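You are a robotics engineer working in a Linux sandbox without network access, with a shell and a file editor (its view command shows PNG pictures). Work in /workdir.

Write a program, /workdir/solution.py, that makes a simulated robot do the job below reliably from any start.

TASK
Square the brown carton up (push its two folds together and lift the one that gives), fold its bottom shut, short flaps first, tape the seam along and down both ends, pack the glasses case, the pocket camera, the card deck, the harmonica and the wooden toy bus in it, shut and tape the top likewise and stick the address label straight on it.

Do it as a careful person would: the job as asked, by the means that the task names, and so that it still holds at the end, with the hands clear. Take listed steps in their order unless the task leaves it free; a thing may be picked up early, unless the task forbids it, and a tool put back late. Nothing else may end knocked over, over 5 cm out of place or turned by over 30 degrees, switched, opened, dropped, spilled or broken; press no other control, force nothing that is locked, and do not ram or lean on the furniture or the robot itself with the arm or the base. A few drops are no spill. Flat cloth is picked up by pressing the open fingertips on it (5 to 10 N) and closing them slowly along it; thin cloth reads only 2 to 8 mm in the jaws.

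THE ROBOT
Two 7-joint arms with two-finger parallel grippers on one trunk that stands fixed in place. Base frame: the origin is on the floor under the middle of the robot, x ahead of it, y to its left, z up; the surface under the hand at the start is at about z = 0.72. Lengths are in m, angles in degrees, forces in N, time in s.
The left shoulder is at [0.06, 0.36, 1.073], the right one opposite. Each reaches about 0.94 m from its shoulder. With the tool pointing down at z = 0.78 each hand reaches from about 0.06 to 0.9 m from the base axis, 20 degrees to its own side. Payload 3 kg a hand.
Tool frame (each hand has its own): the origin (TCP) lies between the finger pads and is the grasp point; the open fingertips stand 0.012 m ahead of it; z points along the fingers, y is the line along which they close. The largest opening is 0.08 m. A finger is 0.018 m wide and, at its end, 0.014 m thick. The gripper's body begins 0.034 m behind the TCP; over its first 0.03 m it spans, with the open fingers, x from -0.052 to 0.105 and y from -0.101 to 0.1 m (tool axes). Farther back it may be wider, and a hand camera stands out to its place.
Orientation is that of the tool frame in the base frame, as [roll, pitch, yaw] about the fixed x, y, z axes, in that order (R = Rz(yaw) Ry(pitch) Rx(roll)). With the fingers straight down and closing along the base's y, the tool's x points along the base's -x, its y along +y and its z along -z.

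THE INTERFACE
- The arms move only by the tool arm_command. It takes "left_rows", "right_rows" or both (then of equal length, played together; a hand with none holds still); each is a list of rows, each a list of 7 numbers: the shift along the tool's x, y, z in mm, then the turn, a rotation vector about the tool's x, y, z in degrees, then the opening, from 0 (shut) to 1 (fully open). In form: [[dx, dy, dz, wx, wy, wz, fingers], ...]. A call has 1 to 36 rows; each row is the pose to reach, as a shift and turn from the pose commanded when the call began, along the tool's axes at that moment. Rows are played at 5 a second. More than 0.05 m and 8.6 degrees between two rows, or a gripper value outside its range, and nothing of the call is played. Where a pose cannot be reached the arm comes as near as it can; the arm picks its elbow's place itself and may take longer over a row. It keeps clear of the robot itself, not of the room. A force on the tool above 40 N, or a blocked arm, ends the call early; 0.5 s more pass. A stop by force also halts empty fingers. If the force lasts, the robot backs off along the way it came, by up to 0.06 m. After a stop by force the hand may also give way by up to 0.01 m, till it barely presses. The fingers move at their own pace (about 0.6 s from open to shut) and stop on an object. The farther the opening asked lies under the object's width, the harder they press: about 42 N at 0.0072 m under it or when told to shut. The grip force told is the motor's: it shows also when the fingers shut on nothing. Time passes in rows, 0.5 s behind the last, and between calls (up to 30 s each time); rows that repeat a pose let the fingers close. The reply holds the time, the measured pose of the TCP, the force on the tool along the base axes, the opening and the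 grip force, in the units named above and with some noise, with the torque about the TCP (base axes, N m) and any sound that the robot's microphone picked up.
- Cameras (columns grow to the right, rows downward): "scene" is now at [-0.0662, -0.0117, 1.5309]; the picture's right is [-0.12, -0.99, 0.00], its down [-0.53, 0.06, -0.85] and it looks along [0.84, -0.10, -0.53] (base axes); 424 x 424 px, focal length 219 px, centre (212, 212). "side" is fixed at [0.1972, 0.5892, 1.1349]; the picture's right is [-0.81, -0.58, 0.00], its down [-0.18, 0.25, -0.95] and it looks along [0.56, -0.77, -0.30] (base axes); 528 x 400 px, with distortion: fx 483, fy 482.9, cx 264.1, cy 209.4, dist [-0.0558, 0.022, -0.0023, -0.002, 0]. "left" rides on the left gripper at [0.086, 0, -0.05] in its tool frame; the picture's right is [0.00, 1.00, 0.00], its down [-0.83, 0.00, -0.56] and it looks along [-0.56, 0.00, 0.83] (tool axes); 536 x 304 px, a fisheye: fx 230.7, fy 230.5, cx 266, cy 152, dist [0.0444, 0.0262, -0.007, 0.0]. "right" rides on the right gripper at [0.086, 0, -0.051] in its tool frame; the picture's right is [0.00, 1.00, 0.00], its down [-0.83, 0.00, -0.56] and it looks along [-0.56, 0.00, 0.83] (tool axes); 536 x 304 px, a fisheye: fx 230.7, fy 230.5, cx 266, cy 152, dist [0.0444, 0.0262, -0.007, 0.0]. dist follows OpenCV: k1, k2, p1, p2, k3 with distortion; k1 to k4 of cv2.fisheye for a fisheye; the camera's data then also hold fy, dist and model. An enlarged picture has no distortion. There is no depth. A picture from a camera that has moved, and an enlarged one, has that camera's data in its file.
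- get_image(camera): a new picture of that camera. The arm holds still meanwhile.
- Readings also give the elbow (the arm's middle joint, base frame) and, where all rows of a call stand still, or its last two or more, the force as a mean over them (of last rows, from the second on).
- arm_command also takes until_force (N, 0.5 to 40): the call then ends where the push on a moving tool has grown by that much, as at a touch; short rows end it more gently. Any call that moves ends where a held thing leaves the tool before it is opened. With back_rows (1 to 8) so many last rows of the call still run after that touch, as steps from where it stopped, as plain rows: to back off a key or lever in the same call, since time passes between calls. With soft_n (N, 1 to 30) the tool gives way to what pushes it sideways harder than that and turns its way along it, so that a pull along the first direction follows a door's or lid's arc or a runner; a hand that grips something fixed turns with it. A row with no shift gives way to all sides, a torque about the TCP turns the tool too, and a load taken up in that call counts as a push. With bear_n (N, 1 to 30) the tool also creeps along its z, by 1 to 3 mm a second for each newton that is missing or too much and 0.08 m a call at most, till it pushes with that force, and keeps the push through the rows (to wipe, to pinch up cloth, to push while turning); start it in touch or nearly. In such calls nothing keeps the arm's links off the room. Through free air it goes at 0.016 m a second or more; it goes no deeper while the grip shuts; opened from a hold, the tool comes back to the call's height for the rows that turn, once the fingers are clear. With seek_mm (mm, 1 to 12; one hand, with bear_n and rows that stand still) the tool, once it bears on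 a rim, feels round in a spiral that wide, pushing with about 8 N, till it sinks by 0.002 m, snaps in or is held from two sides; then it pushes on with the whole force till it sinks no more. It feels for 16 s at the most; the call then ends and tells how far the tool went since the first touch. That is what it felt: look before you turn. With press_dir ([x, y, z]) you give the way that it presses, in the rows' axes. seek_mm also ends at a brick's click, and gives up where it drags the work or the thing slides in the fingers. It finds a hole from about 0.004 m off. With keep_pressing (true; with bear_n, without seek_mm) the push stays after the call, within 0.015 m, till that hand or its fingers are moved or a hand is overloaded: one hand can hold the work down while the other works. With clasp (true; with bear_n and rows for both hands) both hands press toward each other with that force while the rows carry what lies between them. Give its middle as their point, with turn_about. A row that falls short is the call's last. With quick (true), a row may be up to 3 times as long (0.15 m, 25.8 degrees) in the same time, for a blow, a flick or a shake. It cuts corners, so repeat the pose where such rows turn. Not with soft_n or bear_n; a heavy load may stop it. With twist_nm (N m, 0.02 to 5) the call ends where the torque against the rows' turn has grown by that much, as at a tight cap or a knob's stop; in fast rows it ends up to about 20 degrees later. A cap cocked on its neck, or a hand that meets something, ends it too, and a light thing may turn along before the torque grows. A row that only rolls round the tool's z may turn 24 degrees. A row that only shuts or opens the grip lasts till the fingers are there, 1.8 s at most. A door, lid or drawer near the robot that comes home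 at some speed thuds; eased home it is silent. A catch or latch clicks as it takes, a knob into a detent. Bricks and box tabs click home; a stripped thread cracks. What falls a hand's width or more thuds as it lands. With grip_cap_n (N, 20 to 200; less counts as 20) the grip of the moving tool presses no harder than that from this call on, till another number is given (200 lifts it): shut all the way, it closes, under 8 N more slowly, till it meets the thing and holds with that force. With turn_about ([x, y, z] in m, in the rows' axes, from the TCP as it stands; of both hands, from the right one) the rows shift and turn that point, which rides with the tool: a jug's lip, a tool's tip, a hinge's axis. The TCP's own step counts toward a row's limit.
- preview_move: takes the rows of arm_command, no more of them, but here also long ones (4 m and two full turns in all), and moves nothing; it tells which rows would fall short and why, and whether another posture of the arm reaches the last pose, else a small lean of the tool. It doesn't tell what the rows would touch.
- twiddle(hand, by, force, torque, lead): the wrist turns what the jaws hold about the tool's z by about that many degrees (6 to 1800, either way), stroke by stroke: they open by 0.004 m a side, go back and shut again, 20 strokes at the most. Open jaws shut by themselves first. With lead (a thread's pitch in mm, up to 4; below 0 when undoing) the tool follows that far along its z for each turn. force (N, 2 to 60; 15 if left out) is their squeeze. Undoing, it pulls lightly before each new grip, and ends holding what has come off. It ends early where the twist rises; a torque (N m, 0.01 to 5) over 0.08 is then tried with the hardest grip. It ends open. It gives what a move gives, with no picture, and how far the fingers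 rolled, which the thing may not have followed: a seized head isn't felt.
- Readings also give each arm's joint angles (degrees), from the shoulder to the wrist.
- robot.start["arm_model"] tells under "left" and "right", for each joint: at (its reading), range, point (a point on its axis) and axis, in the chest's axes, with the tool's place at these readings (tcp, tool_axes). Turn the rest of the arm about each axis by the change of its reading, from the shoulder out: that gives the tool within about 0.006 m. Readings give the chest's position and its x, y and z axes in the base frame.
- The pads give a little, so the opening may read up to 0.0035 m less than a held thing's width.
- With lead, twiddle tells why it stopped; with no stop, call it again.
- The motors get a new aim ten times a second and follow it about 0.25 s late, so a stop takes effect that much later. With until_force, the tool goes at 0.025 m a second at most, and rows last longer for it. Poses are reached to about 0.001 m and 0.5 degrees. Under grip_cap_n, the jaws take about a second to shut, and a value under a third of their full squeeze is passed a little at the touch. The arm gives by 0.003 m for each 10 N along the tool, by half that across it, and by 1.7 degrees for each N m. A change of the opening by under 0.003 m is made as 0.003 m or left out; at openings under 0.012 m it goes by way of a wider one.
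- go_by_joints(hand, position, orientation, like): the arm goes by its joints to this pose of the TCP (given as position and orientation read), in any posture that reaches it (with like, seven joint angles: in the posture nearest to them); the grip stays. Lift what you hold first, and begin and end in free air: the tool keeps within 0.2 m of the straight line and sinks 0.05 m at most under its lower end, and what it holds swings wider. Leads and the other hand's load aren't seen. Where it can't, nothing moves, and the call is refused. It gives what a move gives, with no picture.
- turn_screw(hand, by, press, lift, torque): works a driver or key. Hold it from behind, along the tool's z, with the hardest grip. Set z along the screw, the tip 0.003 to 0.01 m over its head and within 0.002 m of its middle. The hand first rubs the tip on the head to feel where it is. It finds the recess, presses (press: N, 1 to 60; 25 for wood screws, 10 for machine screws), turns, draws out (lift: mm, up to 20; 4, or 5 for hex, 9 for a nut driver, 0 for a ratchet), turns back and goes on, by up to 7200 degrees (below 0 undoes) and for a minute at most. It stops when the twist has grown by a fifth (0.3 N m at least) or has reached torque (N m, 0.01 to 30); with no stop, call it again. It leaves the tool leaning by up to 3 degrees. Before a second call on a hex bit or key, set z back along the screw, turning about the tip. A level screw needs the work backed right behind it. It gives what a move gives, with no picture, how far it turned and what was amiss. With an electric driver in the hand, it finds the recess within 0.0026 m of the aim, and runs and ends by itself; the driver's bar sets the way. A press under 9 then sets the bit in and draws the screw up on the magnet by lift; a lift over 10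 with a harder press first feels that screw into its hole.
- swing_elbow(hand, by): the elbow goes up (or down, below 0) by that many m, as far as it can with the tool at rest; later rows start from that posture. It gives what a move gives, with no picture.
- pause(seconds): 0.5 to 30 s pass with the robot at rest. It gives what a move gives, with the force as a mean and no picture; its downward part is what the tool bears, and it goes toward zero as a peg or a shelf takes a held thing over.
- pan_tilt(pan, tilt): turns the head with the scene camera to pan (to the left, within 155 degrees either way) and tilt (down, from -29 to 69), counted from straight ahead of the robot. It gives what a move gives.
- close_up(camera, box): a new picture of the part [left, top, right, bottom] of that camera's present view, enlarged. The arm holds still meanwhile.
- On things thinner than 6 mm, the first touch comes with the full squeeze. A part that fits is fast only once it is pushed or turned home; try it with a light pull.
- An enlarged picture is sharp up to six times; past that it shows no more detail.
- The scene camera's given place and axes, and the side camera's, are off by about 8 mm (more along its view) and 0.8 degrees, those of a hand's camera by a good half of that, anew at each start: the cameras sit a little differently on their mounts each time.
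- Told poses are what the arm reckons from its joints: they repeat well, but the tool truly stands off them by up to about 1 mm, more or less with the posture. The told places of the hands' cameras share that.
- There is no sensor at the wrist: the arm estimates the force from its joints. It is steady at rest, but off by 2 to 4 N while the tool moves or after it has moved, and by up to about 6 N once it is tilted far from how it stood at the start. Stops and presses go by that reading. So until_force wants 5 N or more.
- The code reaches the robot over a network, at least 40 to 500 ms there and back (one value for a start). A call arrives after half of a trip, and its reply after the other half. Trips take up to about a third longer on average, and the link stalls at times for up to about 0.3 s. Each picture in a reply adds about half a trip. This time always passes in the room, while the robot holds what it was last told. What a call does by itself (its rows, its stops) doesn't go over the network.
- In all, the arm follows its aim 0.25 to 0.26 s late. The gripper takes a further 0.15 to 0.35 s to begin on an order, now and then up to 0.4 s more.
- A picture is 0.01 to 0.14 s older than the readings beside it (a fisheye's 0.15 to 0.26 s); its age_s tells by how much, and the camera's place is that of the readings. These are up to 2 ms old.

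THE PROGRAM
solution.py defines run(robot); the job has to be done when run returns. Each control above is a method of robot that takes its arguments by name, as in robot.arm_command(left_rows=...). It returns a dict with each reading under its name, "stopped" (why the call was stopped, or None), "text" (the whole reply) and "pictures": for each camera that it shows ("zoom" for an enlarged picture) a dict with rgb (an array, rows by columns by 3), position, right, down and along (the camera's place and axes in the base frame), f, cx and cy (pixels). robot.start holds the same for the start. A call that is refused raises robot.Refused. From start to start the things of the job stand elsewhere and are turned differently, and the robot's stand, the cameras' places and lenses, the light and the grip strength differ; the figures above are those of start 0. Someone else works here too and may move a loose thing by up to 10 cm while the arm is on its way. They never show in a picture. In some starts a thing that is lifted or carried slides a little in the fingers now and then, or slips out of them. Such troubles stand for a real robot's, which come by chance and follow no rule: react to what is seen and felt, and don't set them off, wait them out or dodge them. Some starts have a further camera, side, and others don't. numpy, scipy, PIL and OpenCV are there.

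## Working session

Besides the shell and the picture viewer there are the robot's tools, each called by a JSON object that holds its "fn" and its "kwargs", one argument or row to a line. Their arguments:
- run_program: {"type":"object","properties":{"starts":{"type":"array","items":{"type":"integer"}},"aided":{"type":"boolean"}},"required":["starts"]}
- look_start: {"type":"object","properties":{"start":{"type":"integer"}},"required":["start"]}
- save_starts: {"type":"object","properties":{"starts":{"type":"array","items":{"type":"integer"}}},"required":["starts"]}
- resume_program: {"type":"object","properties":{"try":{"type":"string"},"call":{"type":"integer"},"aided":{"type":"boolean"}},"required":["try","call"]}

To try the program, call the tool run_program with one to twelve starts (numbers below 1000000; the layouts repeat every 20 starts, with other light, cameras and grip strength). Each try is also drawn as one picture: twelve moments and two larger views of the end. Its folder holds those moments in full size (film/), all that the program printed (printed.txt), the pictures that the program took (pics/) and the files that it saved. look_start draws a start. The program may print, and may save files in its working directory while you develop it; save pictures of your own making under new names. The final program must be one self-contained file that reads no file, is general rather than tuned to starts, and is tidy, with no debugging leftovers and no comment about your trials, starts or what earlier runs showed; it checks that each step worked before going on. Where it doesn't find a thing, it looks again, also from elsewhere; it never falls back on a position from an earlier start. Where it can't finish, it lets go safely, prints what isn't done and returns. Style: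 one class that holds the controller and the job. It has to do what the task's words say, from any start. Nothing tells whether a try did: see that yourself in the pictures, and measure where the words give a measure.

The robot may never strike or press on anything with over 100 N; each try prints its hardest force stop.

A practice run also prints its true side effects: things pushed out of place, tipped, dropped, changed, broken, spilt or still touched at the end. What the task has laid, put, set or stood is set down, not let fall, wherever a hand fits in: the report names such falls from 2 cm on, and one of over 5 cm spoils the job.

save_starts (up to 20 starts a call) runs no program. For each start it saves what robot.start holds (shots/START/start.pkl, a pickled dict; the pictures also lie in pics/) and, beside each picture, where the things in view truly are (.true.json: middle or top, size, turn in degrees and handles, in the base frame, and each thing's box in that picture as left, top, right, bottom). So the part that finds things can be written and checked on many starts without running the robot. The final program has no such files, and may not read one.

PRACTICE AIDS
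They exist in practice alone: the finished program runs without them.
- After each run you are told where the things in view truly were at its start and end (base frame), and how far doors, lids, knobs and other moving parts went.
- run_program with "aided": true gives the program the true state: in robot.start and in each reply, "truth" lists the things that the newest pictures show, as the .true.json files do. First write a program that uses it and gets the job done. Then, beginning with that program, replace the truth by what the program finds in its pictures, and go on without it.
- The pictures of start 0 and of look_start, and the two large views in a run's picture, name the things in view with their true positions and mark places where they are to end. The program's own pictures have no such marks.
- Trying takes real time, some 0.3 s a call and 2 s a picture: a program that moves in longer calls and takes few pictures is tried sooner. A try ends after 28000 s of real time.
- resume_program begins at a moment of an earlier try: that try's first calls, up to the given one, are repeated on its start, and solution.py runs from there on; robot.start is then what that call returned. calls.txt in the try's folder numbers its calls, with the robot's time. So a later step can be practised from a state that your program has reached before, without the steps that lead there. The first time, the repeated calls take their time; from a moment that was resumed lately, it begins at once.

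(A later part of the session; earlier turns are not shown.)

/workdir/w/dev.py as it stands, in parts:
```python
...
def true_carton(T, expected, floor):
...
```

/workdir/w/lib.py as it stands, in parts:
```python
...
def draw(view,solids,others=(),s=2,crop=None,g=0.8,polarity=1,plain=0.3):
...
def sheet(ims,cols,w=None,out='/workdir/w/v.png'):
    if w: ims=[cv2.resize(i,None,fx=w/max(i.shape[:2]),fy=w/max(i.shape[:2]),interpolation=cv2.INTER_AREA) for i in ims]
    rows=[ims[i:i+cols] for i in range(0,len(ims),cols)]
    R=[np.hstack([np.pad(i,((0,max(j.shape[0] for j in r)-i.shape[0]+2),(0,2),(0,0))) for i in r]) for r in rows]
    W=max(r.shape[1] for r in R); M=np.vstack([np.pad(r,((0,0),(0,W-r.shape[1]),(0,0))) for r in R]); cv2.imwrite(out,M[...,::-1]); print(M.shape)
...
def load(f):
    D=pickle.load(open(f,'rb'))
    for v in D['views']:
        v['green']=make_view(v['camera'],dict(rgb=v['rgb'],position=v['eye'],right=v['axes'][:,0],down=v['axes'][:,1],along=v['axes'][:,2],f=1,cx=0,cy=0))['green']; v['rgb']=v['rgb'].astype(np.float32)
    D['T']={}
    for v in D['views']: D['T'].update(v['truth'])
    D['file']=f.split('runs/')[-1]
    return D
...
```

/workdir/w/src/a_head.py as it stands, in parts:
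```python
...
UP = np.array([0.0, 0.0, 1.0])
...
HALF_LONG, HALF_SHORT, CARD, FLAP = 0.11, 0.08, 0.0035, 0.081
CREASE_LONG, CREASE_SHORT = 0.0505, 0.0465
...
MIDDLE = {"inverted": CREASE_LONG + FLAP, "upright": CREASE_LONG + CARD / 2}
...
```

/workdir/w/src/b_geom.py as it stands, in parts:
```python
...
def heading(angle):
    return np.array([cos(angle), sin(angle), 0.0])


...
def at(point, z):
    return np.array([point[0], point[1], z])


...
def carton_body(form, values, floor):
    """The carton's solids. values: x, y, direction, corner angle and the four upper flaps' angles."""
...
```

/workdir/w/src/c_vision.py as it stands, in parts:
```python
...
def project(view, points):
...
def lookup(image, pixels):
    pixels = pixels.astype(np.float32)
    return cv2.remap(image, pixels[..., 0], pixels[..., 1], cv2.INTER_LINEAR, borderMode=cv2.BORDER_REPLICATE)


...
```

View /workdir/runs/073_start3/film.png

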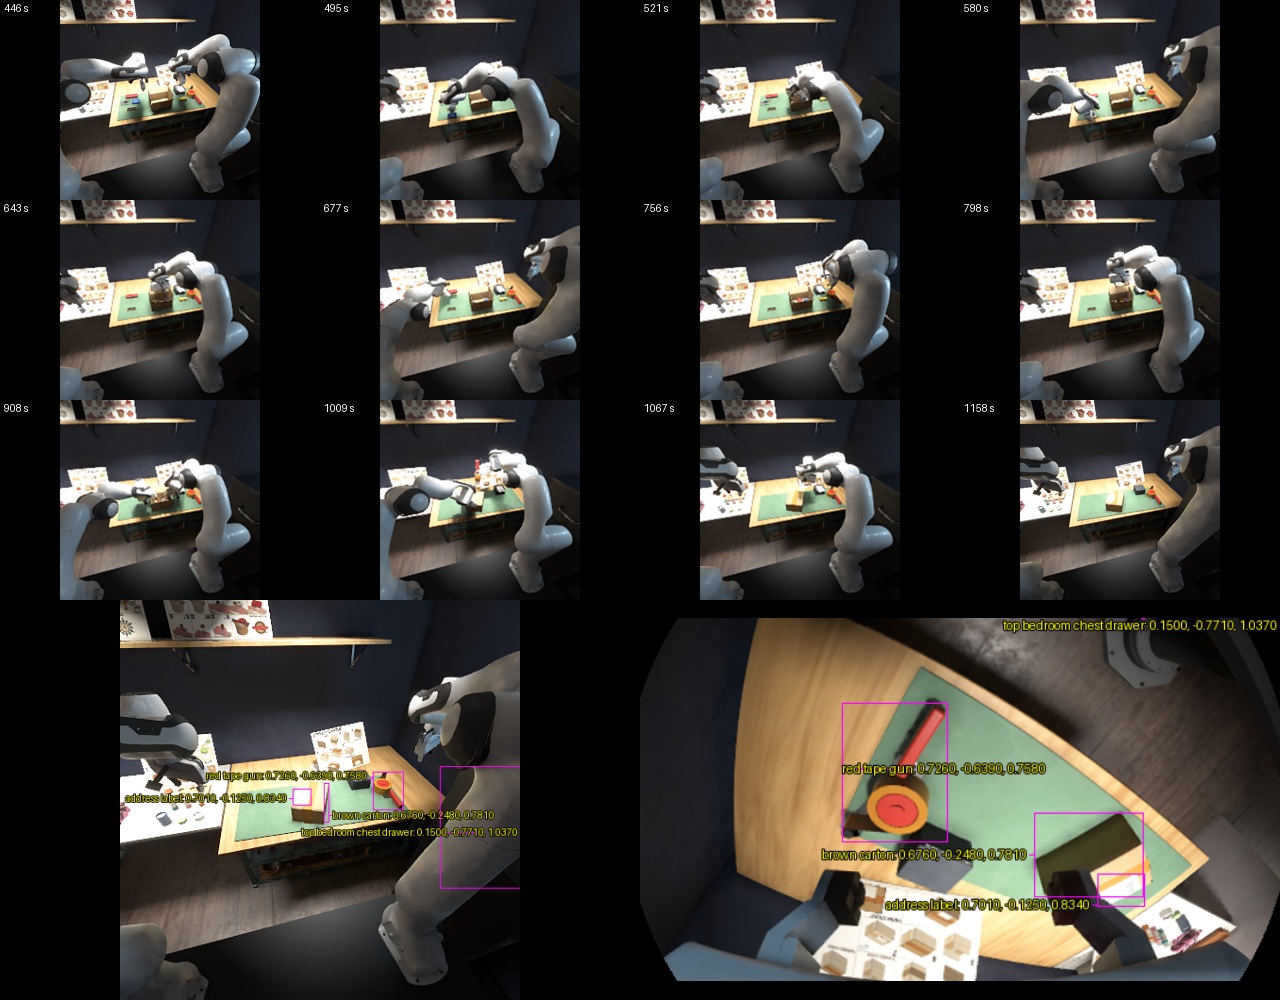

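```bash
cd /workdir; cat w/src/c_vision.py; cat w/t4.py; ls runs/07[1-3]_start*/v*.pkl | sed 's/.*_//' | sort | uniq -c
```

```text
# ------------------------------------------------------------------------------------------ vision

def make_view(camera, picture):
    """A picture with its camera's data, and how green each pixel is."""
    rgb = picture["rgb"].astype(np.float32)
    smooth = cv2.GaussianBlur(rgb, (0, 0), 0.8)
    green = (smooth[..., 1] - smooth[..., [0, 2]].max(-1)) / (smooth[..., 1] + 12)
    level = np.median(green[green > 0.08]) if np.mean(green > 0.08) > 0.01 else 0.2
    return dict(camera=camera, rgb=rgb, green=np.clip(green / level * 1.6 - 0.2, 0, 1).astype(np.float32),
                eye=np.array(picture["position"], float),
                axes=np.column_stack([picture["right"], picture["down"], picture["along"]]),
                focal=np.array([picture["f"], picture.get("fy", picture["f"])]),
                centre=np.array([picture["cx"], picture["cy"]]) - 0.5,
                dist=picture["dist"] if picture.get("model") == "fisheye" else None, blind=[])


def corrected(view, error):
    """The view with its camera shifted and turned along its own axes."""
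    turn = Rotation.from_rotvec(error[3:], degrees=True).as_matrix()
    return dict(view, eye=view["eye"] + view["axes"] @ error[:3], axes=view["axes"] @ turn)


def project(view, points):
    ray = (points - view["eye"]) @ view["axes"]
    if view["dist"] is None:
        return view["centre"] + view["focal"] * ray[..., :2] / np.maximum(ray[..., 2:], 1e-3)
    radius = np.linalg.norm(ray[..., :2], axis=-1, keepdims=True) + 1e-12
    angle = np.minimum(np.arctan2(radius, ray[..., 2:]), 1.6)
    bent = angle * (1 + sum(k * angle ** (2 * i + 2) for i, k in enumerate(view["dist"])))
    return view["centre"] + view["focal"] * ray[..., :2] * bent / radius


def in_picture(view, pixels, margin=0):
    height, width = view["green"].shape
    inside = np.all((pixels >= margin) & (pixels <= [width - 1 - margin, height - 1 - margin]), -1)
    if view["dist"] is not None:
        inside &= np.linalg.norm(pixels - view["centre"], axis=-1) < 1.1 * view["focal"][0]
    return inside


def lookup(image, pixels):
    pixels = pixels.astype(np.float32)
    return cv2.remap(image, pixels[..., 0], pixels[..., 1], cv2.INTER_LINEAR, borderMode=cv2.BORDER_REPLICATE)


def corners_of(bodies):
    return np.vstack([solid.reshape(-1, 3) for body in bodies for solid in body])


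def outline(view, bodies, others=(), spacing=0.005):
    """Points on the visible outlines of bodies, each of which is a list of solids of one colour.

    A point is given by two indices into the stacked corners, its fraction of the way between them, the
    outward direction across the line of sight, and the number of its body.
    """
    eye, found, first = view["eye"], [], 0
    solids = [(number, solid) for number, body in enumerate(bodies) for solid in body]
    for number, solid in solids:
        n = solid.shape[1]
        normals, offsets = faces(solid)
        front = normals @ eye > offsets
        for k in range(n):
            j = (k + 1) % n
            for a, b, f, g in ((k, j, k, n), (n + k, n + j, k, n + 1), (j, n + j, k, j)):
                if front[f] != front[g]:
                    found.append((first + a, first + b, number, *(normals[f] + normals[g])))
        first += 2 * n
    found = np.array(found)
    corners, ends = corners_of(bodies), found[:, :2].astype(int)
    counts = (np.linalg.norm(corners[ends[:, 1]] - corners[ends[:, 0]], axis=1) / spacing + 0.25).astype(int)
    fraction = np.concatenate([(np.arange(c) + 0.5) / max(c, 1) for c in counts])[:, None]
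    found, ends = np.repeat(found, counts, 0), np.repeat(ends, counts, 0)
    run = corners[ends[:, 1]] - corners[ends[:, 0]]
    points = corners[ends[:, 0]] + run * fraction
    sight = unit(points - eye)
    out = unit(np.cross(run, sight))
    out *= np.sign(np.sum(out * found[:, 3:], 1))[:, None]
    keep = in_picture(view, project(view, points), 4)
    for number, solid in solids + [(-1, solid) for solid in [*others, *view["blind"]]]:
        depth = np.where(found[:, 2:3] == number, 0.012, -0.012)
        for beside in (0.0005, 0.004):
            keep &= ~hides(solid, eye, points + out * beside + sight * depth)
    return dict(ends=ends[keep], fraction=fraction[keep], points=points[keep], out=out[keep],
                along=unit(run[keep]), body=found[keep, 2].astype(int))


def edge_strength(view, line, offsets):
    """Colour contrast and the rise in green, outward across outline points, at offsets in pixels."""
    pixels = project(view, line["points"])
    along = unit(project(view, line["points"] + line["along"] * 1e-4) - pixels)
    normal = along[:, ::-1] * [1, -1]
    gain = np.sum((project(view, line["points"] + line["out"] * 1e-4) - pixels) * normal, 1) / 1e-4
    normal *= np.sign(gain)[:, None]
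    track = pixels[:, None] + normal[:, None] * offsets[:, None]

    def sample(image, shift):
        return sum(lookup(image, track + (normal * shift + along * s)[:, None]) for s in (-1.2, 0, 1.2)) / 3

    inner, outer = sample(view["rgb"], -0.9), sample(view["rgb"], 0.9)
    contrast = np.linalg.norm(outer - inner, axis=-1) / (np.linalg.norm(outer + inner, axis=-1) / 2 + 100)
    return pixels, normal, np.abs(gain), contrast, sample(view["green"], 2.5) - sample(view["green"], -2.5)


def match(view, line, reach, polarity, plain):
    """The likeliest edge within reach of each outline point, with a weight for it."""
    distance = np.linalg.norm(line["points"] - view["eye"], axis=1)
    span = np.maximum(reach * view["focal"][0] / distance, 2.0)
    offsets = np.arange(-np.ceil(span.max()) - 1, np.ceil(span.max()) + 1.1, 0.5)
    pixels, normal, gain, contrast, rise = edge_strength(view, line, offsets)
    trust = np.clip(rise * polarity[:, None], 0, 1) + plain
    peak = (contrast >= np.roll(contrast, 1, 1)) & (contrast > np.roll(contrast, -1, 1))
    score = np.sqrt(contrast) * trust * peak * np.clip(1 - 0.6 * (offsets / span[:, None]) ** 2, 0, 1)
    score[np.abs(offsets) > span[:, None]] = 0
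    rows, best = np.arange(len(pixels)), np.clip(score.argmax(1), 1, len(offsets) - 2)
    before, here, after = (contrast[rows, best + k] for k in (-1, 0, 1))
    offset = offsets[best] + np.clip(0.25 * (before - after) / (before - 2 * here + after - 1e-9), -0.5, 0.5)
    weight = (score[rows, best] > 0) * np.minimum(trust[rows, best], 1) * np.clip(here / 0.08 - 0.25, 0, 1)
    return dict(line, normal=normal, target=pixels + normal * offset[:, None], weight=weight, gain=gain)


def fit(views, model, guess, spread, reaches, others=(), plain=0.0, lens=None, inside_green=0):
    """Move the model's parameters till its outlines lie on edges in the views.

    spread tells how far each parameter may be off, reaches how far edges are sought in each round,
    plain what an edge counts that has no green behind it. lens(values, view) gives a view whose camera
    depends on the parameters. The first inside_green bodies are green themselves. Returns the values
    and the length of outline, as a share of the visible one, that met an edge.
    """
    guess, spread = np.array(guess, float), np.array(spread, float)
    lens = lens or (lambda values, view: view)
    values, share = guess.copy(), 0.0
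    for reach in reaches:
        bodies, matches = model(values), []
        for view in views:
            line = outline(lens(values, view), bodies, others)
            if len(line["points"]):
                polarity = np.where(line["body"] < inside_green, -1, 1)
                matches.append((view, match(lens(values, view), line, reach, polarity, plain)))
        if not matches:
            return values, 0.0
        weight = np.concatenate([m["weight"] for _, m in matches])
        gain = np.concatenate([m["gain"] for _, m in matches])

        def misses(trial):
            corners, found = corners_of(model(trial)), []
            for view, m in matches:
                points = corners[m["ends"][:, 0]] * (1 - m["fraction"]) + corners[m["ends"][:, 1]] * m["fraction"]
                found.append(np.sum((project(lens(trial, view), points) - m["target"]) * m["normal"], 1))
            return np.concatenate(found)

        miss = misses(values)
        slopes = np.column_stack([(misses(values + step) - miss) / 0.01 for step in np.diag(spread * 0.01)])
        scale, change = np.maximum(reach * gain / 3, 0.6), np.zeros(len(guess))
        for _ in range(8):
            trust = 0.3 * weight / (1 + ((miss + slopes @ change) / scale) ** 2) ** 2 / scale ** 2
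            normal = slopes.T @ (slopes * trust[:, None]) + np.eye(len(guess))
            change = np.linalg.solve(normal, -slopes.T @ (trust * miss) - (values - guess) / spread)
        values = values + change * spread
        close = np.abs(miss + slopes @ change) < np.maximum(0.002 * gain, 1.0)
        share = float(np.mean(close * (weight > 0.15)))
    return values, share


def plan_of(views, centre, reach, z, layer, cell=0.002):
    """A layer of each view laid onto a level grid; not a number where the view doesn't show it."""
    xs, ys = (np.arange(c - r, c + r, cell) for c, r in zip(centre[:2], np.broadcast_to(reach, 2)))
    grid = np.stack([*np.meshgrid(xs, ys, indexing="ij"), np.full((len(xs), len(ys)), z)], -1)
    plans = []
    for view in views:
        pixels = project(view, grid)
        seen = in_picture(view, pixels)
        for solid in view["blind"]:
            seen &= ~hides(solid, view["eye"], grid.reshape(-1, 3)).reshape(seen.shape)
        plans.append(np.where(seen, lookup(layer(view), pixels), np.nan))
    return grid, np.array(plans)


def best_place(grid, inside, around, length, width, angles, rim=0.012):
    """The place and angle of a rectangle with the most of inside under it and of around about it."""
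    cell = grid[1, 0, 0] - grid[0, 0, 0]
    half = int((np.hypot(length, width) / 2 + 1.5 * rim) / cell) + 1
    x, y = np.mgrid[-half:half + 1, -half:half + 1] * cell
    best = (-np.inf,)
    for angle in angles:
        beyond = np.maximum(np.abs(x * cos(angle) + y * sin(angle)) - length / 2,
                            np.abs(y * cos(angle) - x * sin(angle)) - width / 2)
        score = sum(cv2.filter2D(layer.astype(np.float32), -1, (mask / mask.sum()).astype(np.float32),
                                 borderType=cv2.BORDER_CONSTANT)
                    for layer, mask in ((inside, (beyond < 0) * (1 + 3.0 * (beyond > -rim))),
                                        (around, (beyond > 0) & (beyond < rim))))
        k = np.unravel_index(score.argmax(), score.shape)
        best = max(best, (float(score[k]), grid[k][0], grid[k][1], angle))
    return np.array(best[1:]), best[0]


def colour_layer(view, colour):
    """How well each pixel has a colour, from 0 to 1."""
    rgb = cv2.GaussianBlur(view["rgb"], (0, 0), 1.0)
    red, green, blue = rgb.transpose(2, 0, 1)
    top = rgb.max(-1) + 12
    excess = {"red": (red - np.maximum(green, blue)) / top - 0.28,
              "blue": (blue - np.maximum(red, green)) / top - 0.1,
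              "yellow": (np.minimum(red, green) - blue - np.abs(red - green)) / top - 0.14,
              "grey": 0.32 - (rgb.max(-1) - rgb.min(-1)) / top,
              "dark": 0.65 - top / 267}[colour]
    return np.clip(excess / 0.16, 0, 1) * (1 - view["green"])


def free_plan(views, centre, reach, z, cell):
    """Where some view sees the green board through a level plane."""
    grid, plans = plan_of(views, centre, reach, z, lambda view: view["green"], cell)
    return grid, np.where(np.isnan(plans), 0, plans).max(0)


def mean_plan(views, centre, reach, z, layer, cell=0.002):
    grid, plans = plan_of(views, centre, reach, z, layer, cell)
    return grid, np.nansum(plans, 0) / np.maximum(np.sum(~np.isnan(plans), 0), 1)


def find_board(views, z):
    """The work board's x, y, direction, depth and length, or None."""
    grid, green = mean_plan(views, (0.75, 0.0), (0.45, 1.0), z, lambda view: view["green"] * view["rgb"][..., 1], 0.005)
    mask = cv2.morphologyEx((green > max(0.4 * np.percentile(green, 97), 30)).astype(np.uint8), cv2.MORPH_OPEN,
                            np.ones((3, 3)))
    count, labels, stats, _ = cv2.connectedComponentsWithStats(cv2.dilate(mask, np.ones((13, 13))))
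    if count < 2:
        return None
    points = grid[(labels == 1 + stats[1:, cv2.CC_STAT_AREA].argmax()) & (mask > 0)]
    (x, y), sides, angle = cv2.minAreaRect(points[:, :2].astype(np.float32))
    return np.array([x, y, wrap(angle + 90 * (sides[0] > sides[1])), *sorted(sides)]) if max(sides) > 0.6 else None


def calibrate(views, board, floor):
    """Fit the board, the flat carton and the cameras' errors together.

    Returns the board's values and height, the carton's values, the errors and the share that agrees.
    """
    grid, green = mean_plan(views, board, (0.25, 0.5), floor + 0.008, lambda view: view["green"], 0.004)
    flat, _ = best_place(grid, 1 - green, green, 2 * (CREASE_LONG + FLAP), 2 * (HALF_LONG + HALF_SHORT),
                         board[2] + np.arange(-30, 31, 3))

    def model(values):
        return [placed([block(values[3], values[4], -0.009, 0)], at(values, values[5]), rz(values[2])),
                carton_body("lying", [*values[6:9], 2.0], values[5])]

    def errors(values):
        return dict(zip(CAMERAS, values[9:].reshape(3, 6)))

    spread = np.r_[0.02, 0.02, 2, 0.02, 0.02, 0.02, 0.02, 0.02, 3, np.repeat([0.005, 0.5, 0.005, 0.5, 0.012, 0.8], 3)]
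    values, share = fit(views, model, np.r_[board, floor + 0.005, flat, np.zeros(18)], spread,
                        (0.025, 0.018, 0.012, 0.008, 0.005, 0.003, 0.002), inside_green=1,
                        lens=lambda values, view: corrected(view, errors(values)[view["camera"]]))
    return values[:5], values[5], np.r_[values[6:9], 2.0, np.zeros(4)], errors(values), share


def find_thing(views, name, centre, reach, floor, others):
    """The place (x, y, direction) of one of the goods, the gun or the label near a centre, or None."""
    def plan(z, layer):
        return mean_plan(views, centre, reach, floor + z, layer)

    if name == "tape gun":
        grid, red = plan(0.04, lambda view: colour_layer(view, "red"))
        green = plan(0.04, lambda view: view["green"])[1]
        handle, score = best_place(grid, red - 1, green - 2 * red, 0.125, 0.024, range(-60, 61, 4))
        guess, plain = np.r_[handle[:2] + 0.0395 * heading(handle[2])[:2], handle[2]], 0.4
    elif name == "label":
        grid, dark = plan(LABEL_HEIGHT, lambda view: colour_layer(view, "dark"))
        grey = plan(LABEL_HEIGHT, lambda view: colour_layer(view, "grey"))[1]
        light = plan(LABEL_HEIGHT, lambda view: view["rgb"].min(-1) / 255)[1]
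        guess, score = best_place(grid, grey + 2 * light - 1, grey * dark - 2 * light, LABEL_LENGTH, LABEL_WIDTH,
                                  range(-40, 41, 4))
        plain = 1.0
    else:
        length, width, height = GOODS[name]["size"]
        grid, green = plan(height * 0.7, lambda view: view["green"])
        colour = plan(height, lambda view: colour_layer(view, GOODS[name]["colour"]))[1]
        guess, score = best_place(grid, colour - 2 * green, green - colour, length, width, range(0, 180, 6))
        plain = 0.3
    place, share = fit(views, lambda values: thing_bodies(name, values, floor), guess, (0.01, 0.01, 5),
                       (0.01, 0.006, 0.004, 0.0025), others, plain)
    return place, share, score


def find_carton(views, form, expected, reach, floor, others):
    """The carton's values (see carton_body) near the expected ones, and how much of its outline agrees."""
    grid, free = free_plan(views, expected, reach, floor + 0.004, 0.004)
    if form == "lying":
        size = 2 * (CREASE_LONG + FLAP), 2 * (HALF_LONG + HALF_SHORT * max(cos(expected[3]), 0) ** 3 + CARD)
    else:
        size = 2 * (HALF_LONG + CARD), 2 * (HALF_SHORT + CARD)
    place, _ = best_place(grid, -2 * free, free, *size, expected[2] + np.arange(-87, 90, 3), 0.016)
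    values = np.r_[place, expected[3:]]
    return fit(views, lambda trial: [carton_body(form, trial, floor)], values, (0.02, 0.02, 5, 5, 8, 8, 8, 8),
               (0.02, 0.014, 0.009, 0.006, 0.004, 0.003), others, 0.15)
exec(open('/workdir/w/t2.py').read().replace("def flat","def flat_").split("if __name__")[0].replace("flat(*v[6:9],v[3])","carton_body('lying',[*v[6:9],2],v[3])"))
N={'toy bus':'wooden toy bus','tape gun':'red tape gun','label':'address label'}
for s in (3,5,7,19):
    D=pickle.load(open(f'/workdir/runs/067_start{s}/views.pkl','rb')); T={}
    for d in D: T.update(things(d['truth']))
    print(s,find_board([mk(D[0])],.72))
    v,share,V,model=calib(D)
    for n in [*GOODS,'tape gun','label']:
        t=T[N.get(n,n)]; c=np.array(t['centre'])
        if n=='tape gun': c=c+rz(t['yaw'])@[-.048,-.017,0]
        t0=time.time(); p,sh,sc=find_thing(V[1:],n,v[:2],(.26,.55),v[3],model(v)[1]); o='%-14s %s %.1f sh %.2f sc %.2f %.1fs |'%(n,np.round((p[:2]-c[:2])*1e3,1),wrap(p[2]-t['yaw'],0,90),sh,sc,time.time()-t0)
        for w in (V[2::2] if c[1]<-.2 else V[1::2]):
            p,sh,sc=find_thing([w],n,c,.2,v[3],model(v)[1]); o+=' %.0f,%.0f %.2f %.2f |'%(*(p[:2]-c[:2])*1e3,sh,sc)
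        print(o)
     55 carton.pkl
     83 find.pkl
      3 gun.pkl
     15 held.pkl
     11 inside.pkl
      2 survey.pkl
      3 tape.pkl
```

```bash
cd /workdir; cat > w/t6.py <<'E'
exec(open('/workdir/w/lib.py').read())
ims=[]
for f in sys.argv[1:]:
    D=load(f); form,v=true_carton(D['T'],D['carton'],D['floor']); print(D['file'],D['stage'],form,v)
    row=[draw(w,[carton_body(form,v,D['floor'])],s=1,g=.7) for w in D['views']]
    row=[cv2.resize(r,None,fx=250/r.shape[0],fy=250/r.shape[0],interpolation=cv2.INTER_AREA) for r in row]
    ims.append(np.hstack(row))
sheet(ims,1)
E
ls runs/071_start3/v*carton.pkl | head -12 | tr '\n' ' '; python w/t6.py $(ls runs/071_start3/v*carton.pkl | sed -n '2,4p;6p;9p')
```

```text
runs/071_start3/v002_carton.pkl runs/071_start3/v003_carton.pkl runs/071_start3/v004_carton.pkl runs/071_start3/v005_carton.pkl runs/071_start3/v006_carton.pkl runs/071_start3/v007_carton.pkl runs/071_start3/v013_carton.pkl runs/071_start3/v014_carton.pkl runs/071_start3/v015_carton.pkl runs/071_start3/v016_carton.pkl runs/071_start3/v025_carton.pkl runs/071_start3/v029_carton.pkl 071_start3/v003_carton.pkl 1 lying [ 0.717  -0.2315 -4.     91.5     0.      0.      0.      0.    ]
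071_start3/v004_carton.pkl 2 inverted [ 0.68   -0.1305 90.     89.6506  0.2     0.      0.      0.    ]
071_start3/v005_carton.pkl 3 inverted [ 0.6795 -0.13   89.2327 89.3616  0.2    88.7     0.     88.5   ]
071_start3/v007_carton.pkl 5 inverted [  0.698   -0.178  -14.5345  92.5376  90.3     90.      90.1     90.    ]
071_start3/v015_carton.pkl 8 upright [  0.6915  -0.142  -12.6119  87.3875 -36.7      0.     -36.6     -0.    ]
(1260, 1575, 3)
```

View /workdir/w/v.png

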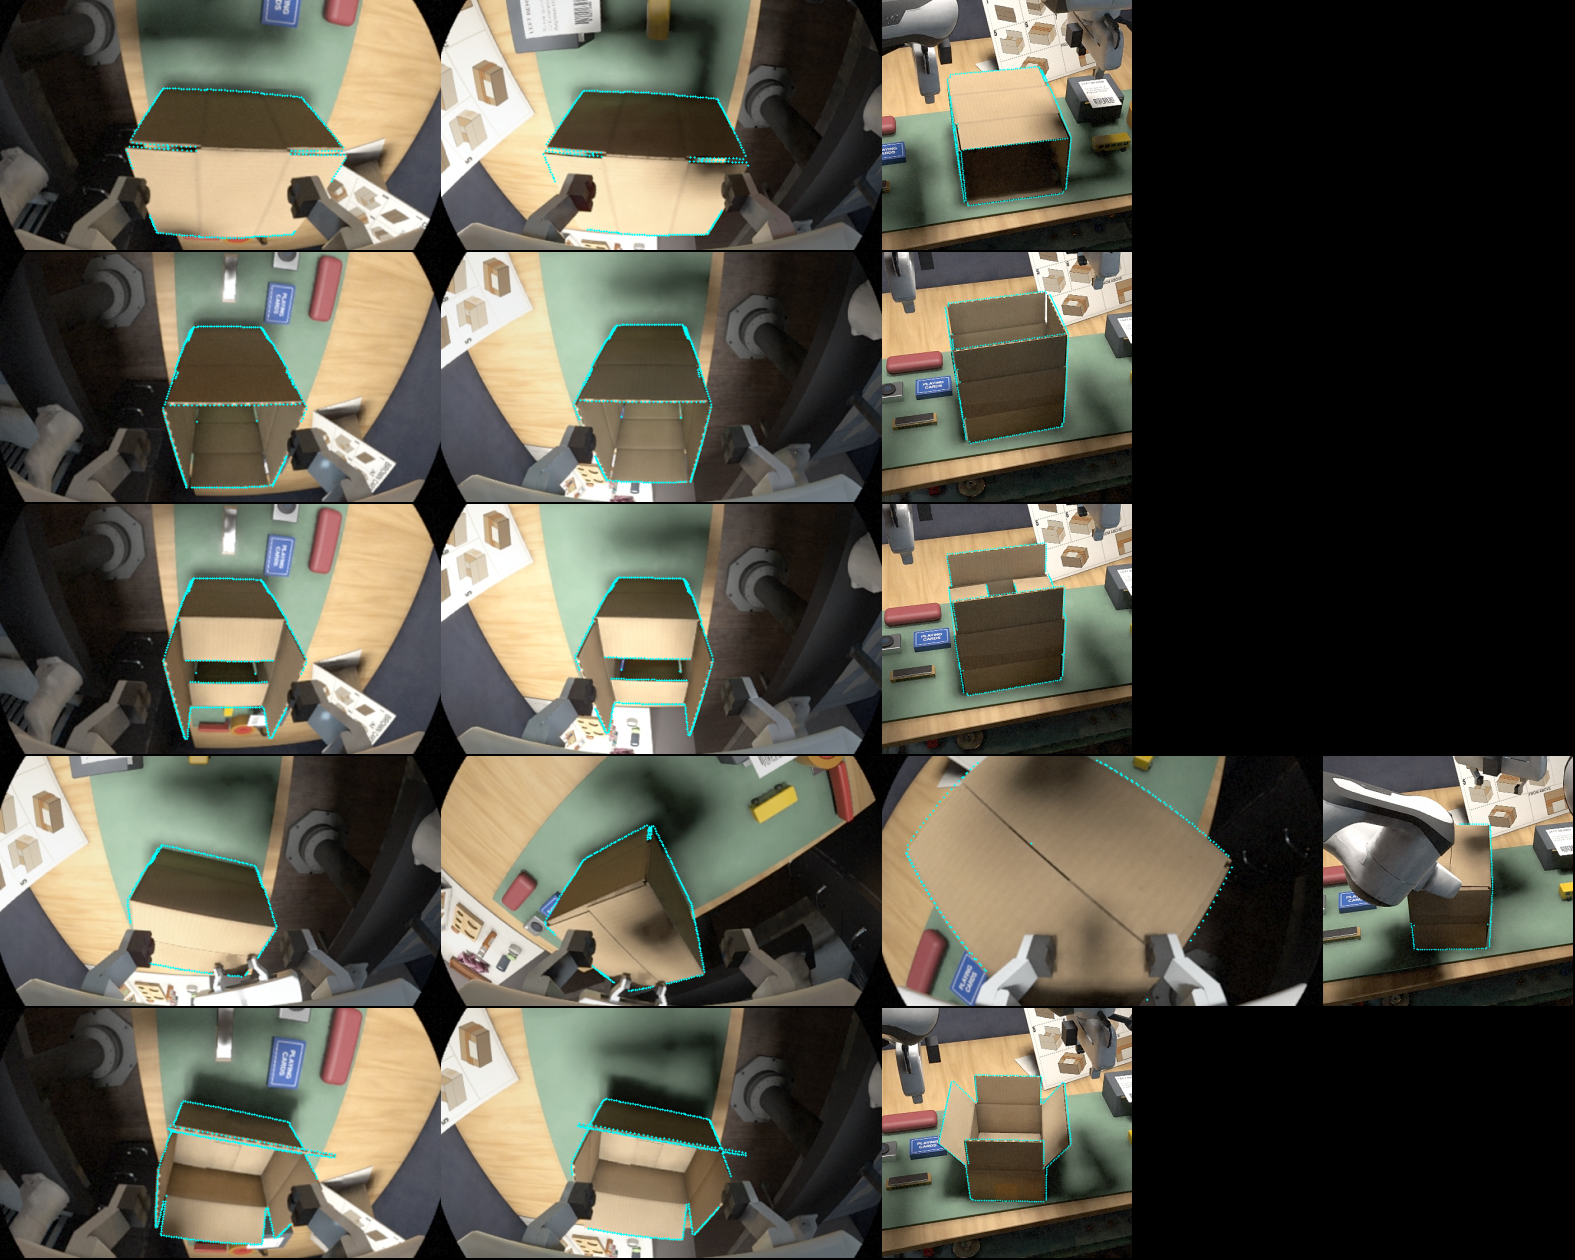

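```bash
cd /workdir; cat > w/t7.py <<'E'
exec(open('/workdir/w/lib.py').read())
ims=[]
for f in sys.argv[3:]:
    D=load(f)
    for w in D['views']:
        r=(255*(w['rgb']/255)**.7).astype(np.uint8); h=int(sys.argv[2]); ims.append(cv2.resize(r,None,fx=h/r.shape[0],fy=h/r.shape[0],interpolation=cv2.INTER_AREA))
sheet(ims,int(sys.argv[1]))
E
python w/t7.py 3 240 $(ls runs/073_start3/v*held.pkl) $(ls runs/073_start3/v*inside.pkl | sed -n '1p;3p') runs/073_start3/v*tape.pkl runs/073_start3/v*gun.pkl runs/071_start8/v*tape.pkl runs/072_start3/$(cd runs/072_start3; ls v*inside.pkl | tail -1)
```

```text
(968, 1275, 3)
```

View /workdir/w/v.png

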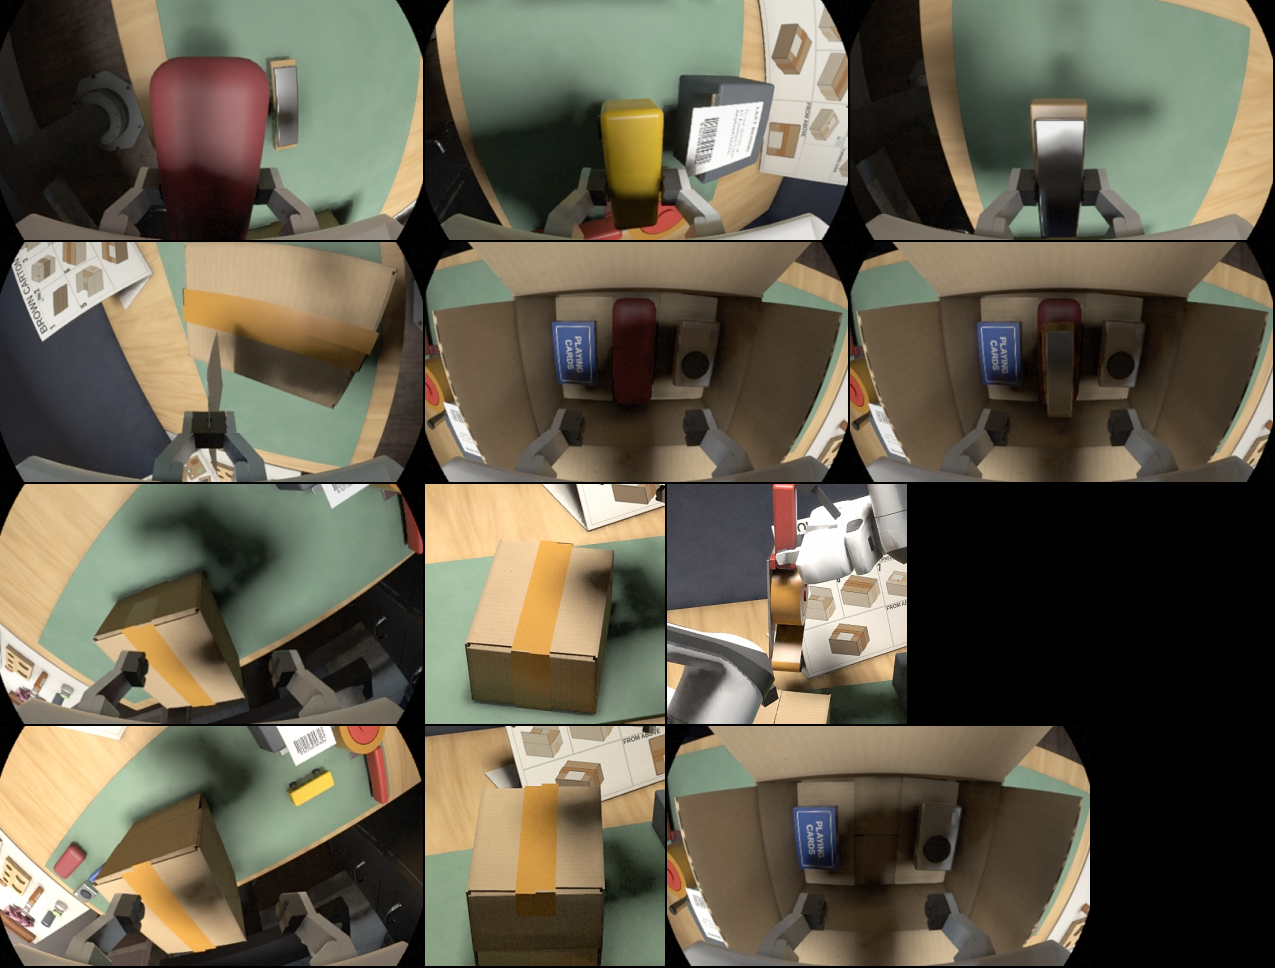

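```bash
cd /workdir; cat > w/t8.py <<'E'
exec(open('/workdir/w/lib.py').read())
ims=[]
for f in sys.argv[1:]:
    D=load(f); c=D['carton']; top=at(c,D['floor']+MIDDLE[D['form']]+CREASE_LONG+CARD/2); a,b=heading(c[2]),heading(c[2]+90)
    for w,s in zip(D['views'],(1,-1)):
        d,y=np.mgrid[-.01:.11:.001,-.09:.09:.001]
        P=top+a*s*(HALF_LONG+CARD)+b*y[...,None]-UP*d[...,None]
        im=lookup(w['rgb'],project(w,P)); m=np.median(im[30:],(0,1)); 
        sm=cv2.GaussianBlur(im,(0,0),2); sat=(sm[...,0]-sm[...,2])/(sm[...,0]+sm[...,2]+1)
        ims.append(np.clip(im/m.max()*140,0,255).astype(np.uint8)); ims.append(np.repeat(np.clip((sat-np.median(sat[30:]))*600+100,0,255).astype(np.uint8)[...,None],3,2))
        print(D['file'],s,m,np.round((sat[:,75:105].mean(1)-np.r_['1',sat[:,35:58],sat[:,122:145]].mean(1))[15::10],2))
sheet([cv2.resize(i,None,fx=1.6,fy=1.6) for i in ims],4)
E
python w/t8.py runs/07*/v*tape.pkl
```

```text
071_start3/v012_tape.pkl 1 [64.9839 48.0518 24.9375] [ 0.3   0.15  0.04  0.   -0.07 -0.07 -0.07 -0.07 -0.01  0.    0.  ]
071_start3/v012_tape.pkl -1 [41.5    30.1055 17.4688] [ 0.15  0.08 -0.   -0.   -0.01 -0.01 -0.04 -0.03 -0.01 -0.05 -0.02]
071_start8/v012_tape.pkl 1 [73.125  52.7656 26.4219] [ 0.14 -0.01 -0.   -0.   -0.01 -0.01 -0.01 -0.   -0.   -0.   -0.01]
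071_start8/v012_tape.pkl -1 [31.0869 22.8438 10.959 ] [ 0.34  0.43  0.4   0.39  0.01  0.01 -0.01 -0.01 -0.02 -0.02 -0.02]
073_start3/v063_tape.pkl 1 [44.5063 38.0625 18.9688] [ 0.02 -0.08 -0.08 -0.1  -0.11 -0.08 -0.01 -0.01  0.05  0.3   0.05]
073_start3/v063_tape.pkl -1 [51.8438 38.7344 17.5625] [ 0.38  0.28  0.24  0.22  0.19  0.12  0.11  0.06  0.01 -0.    0.18]
(582, 1160, 3)
```

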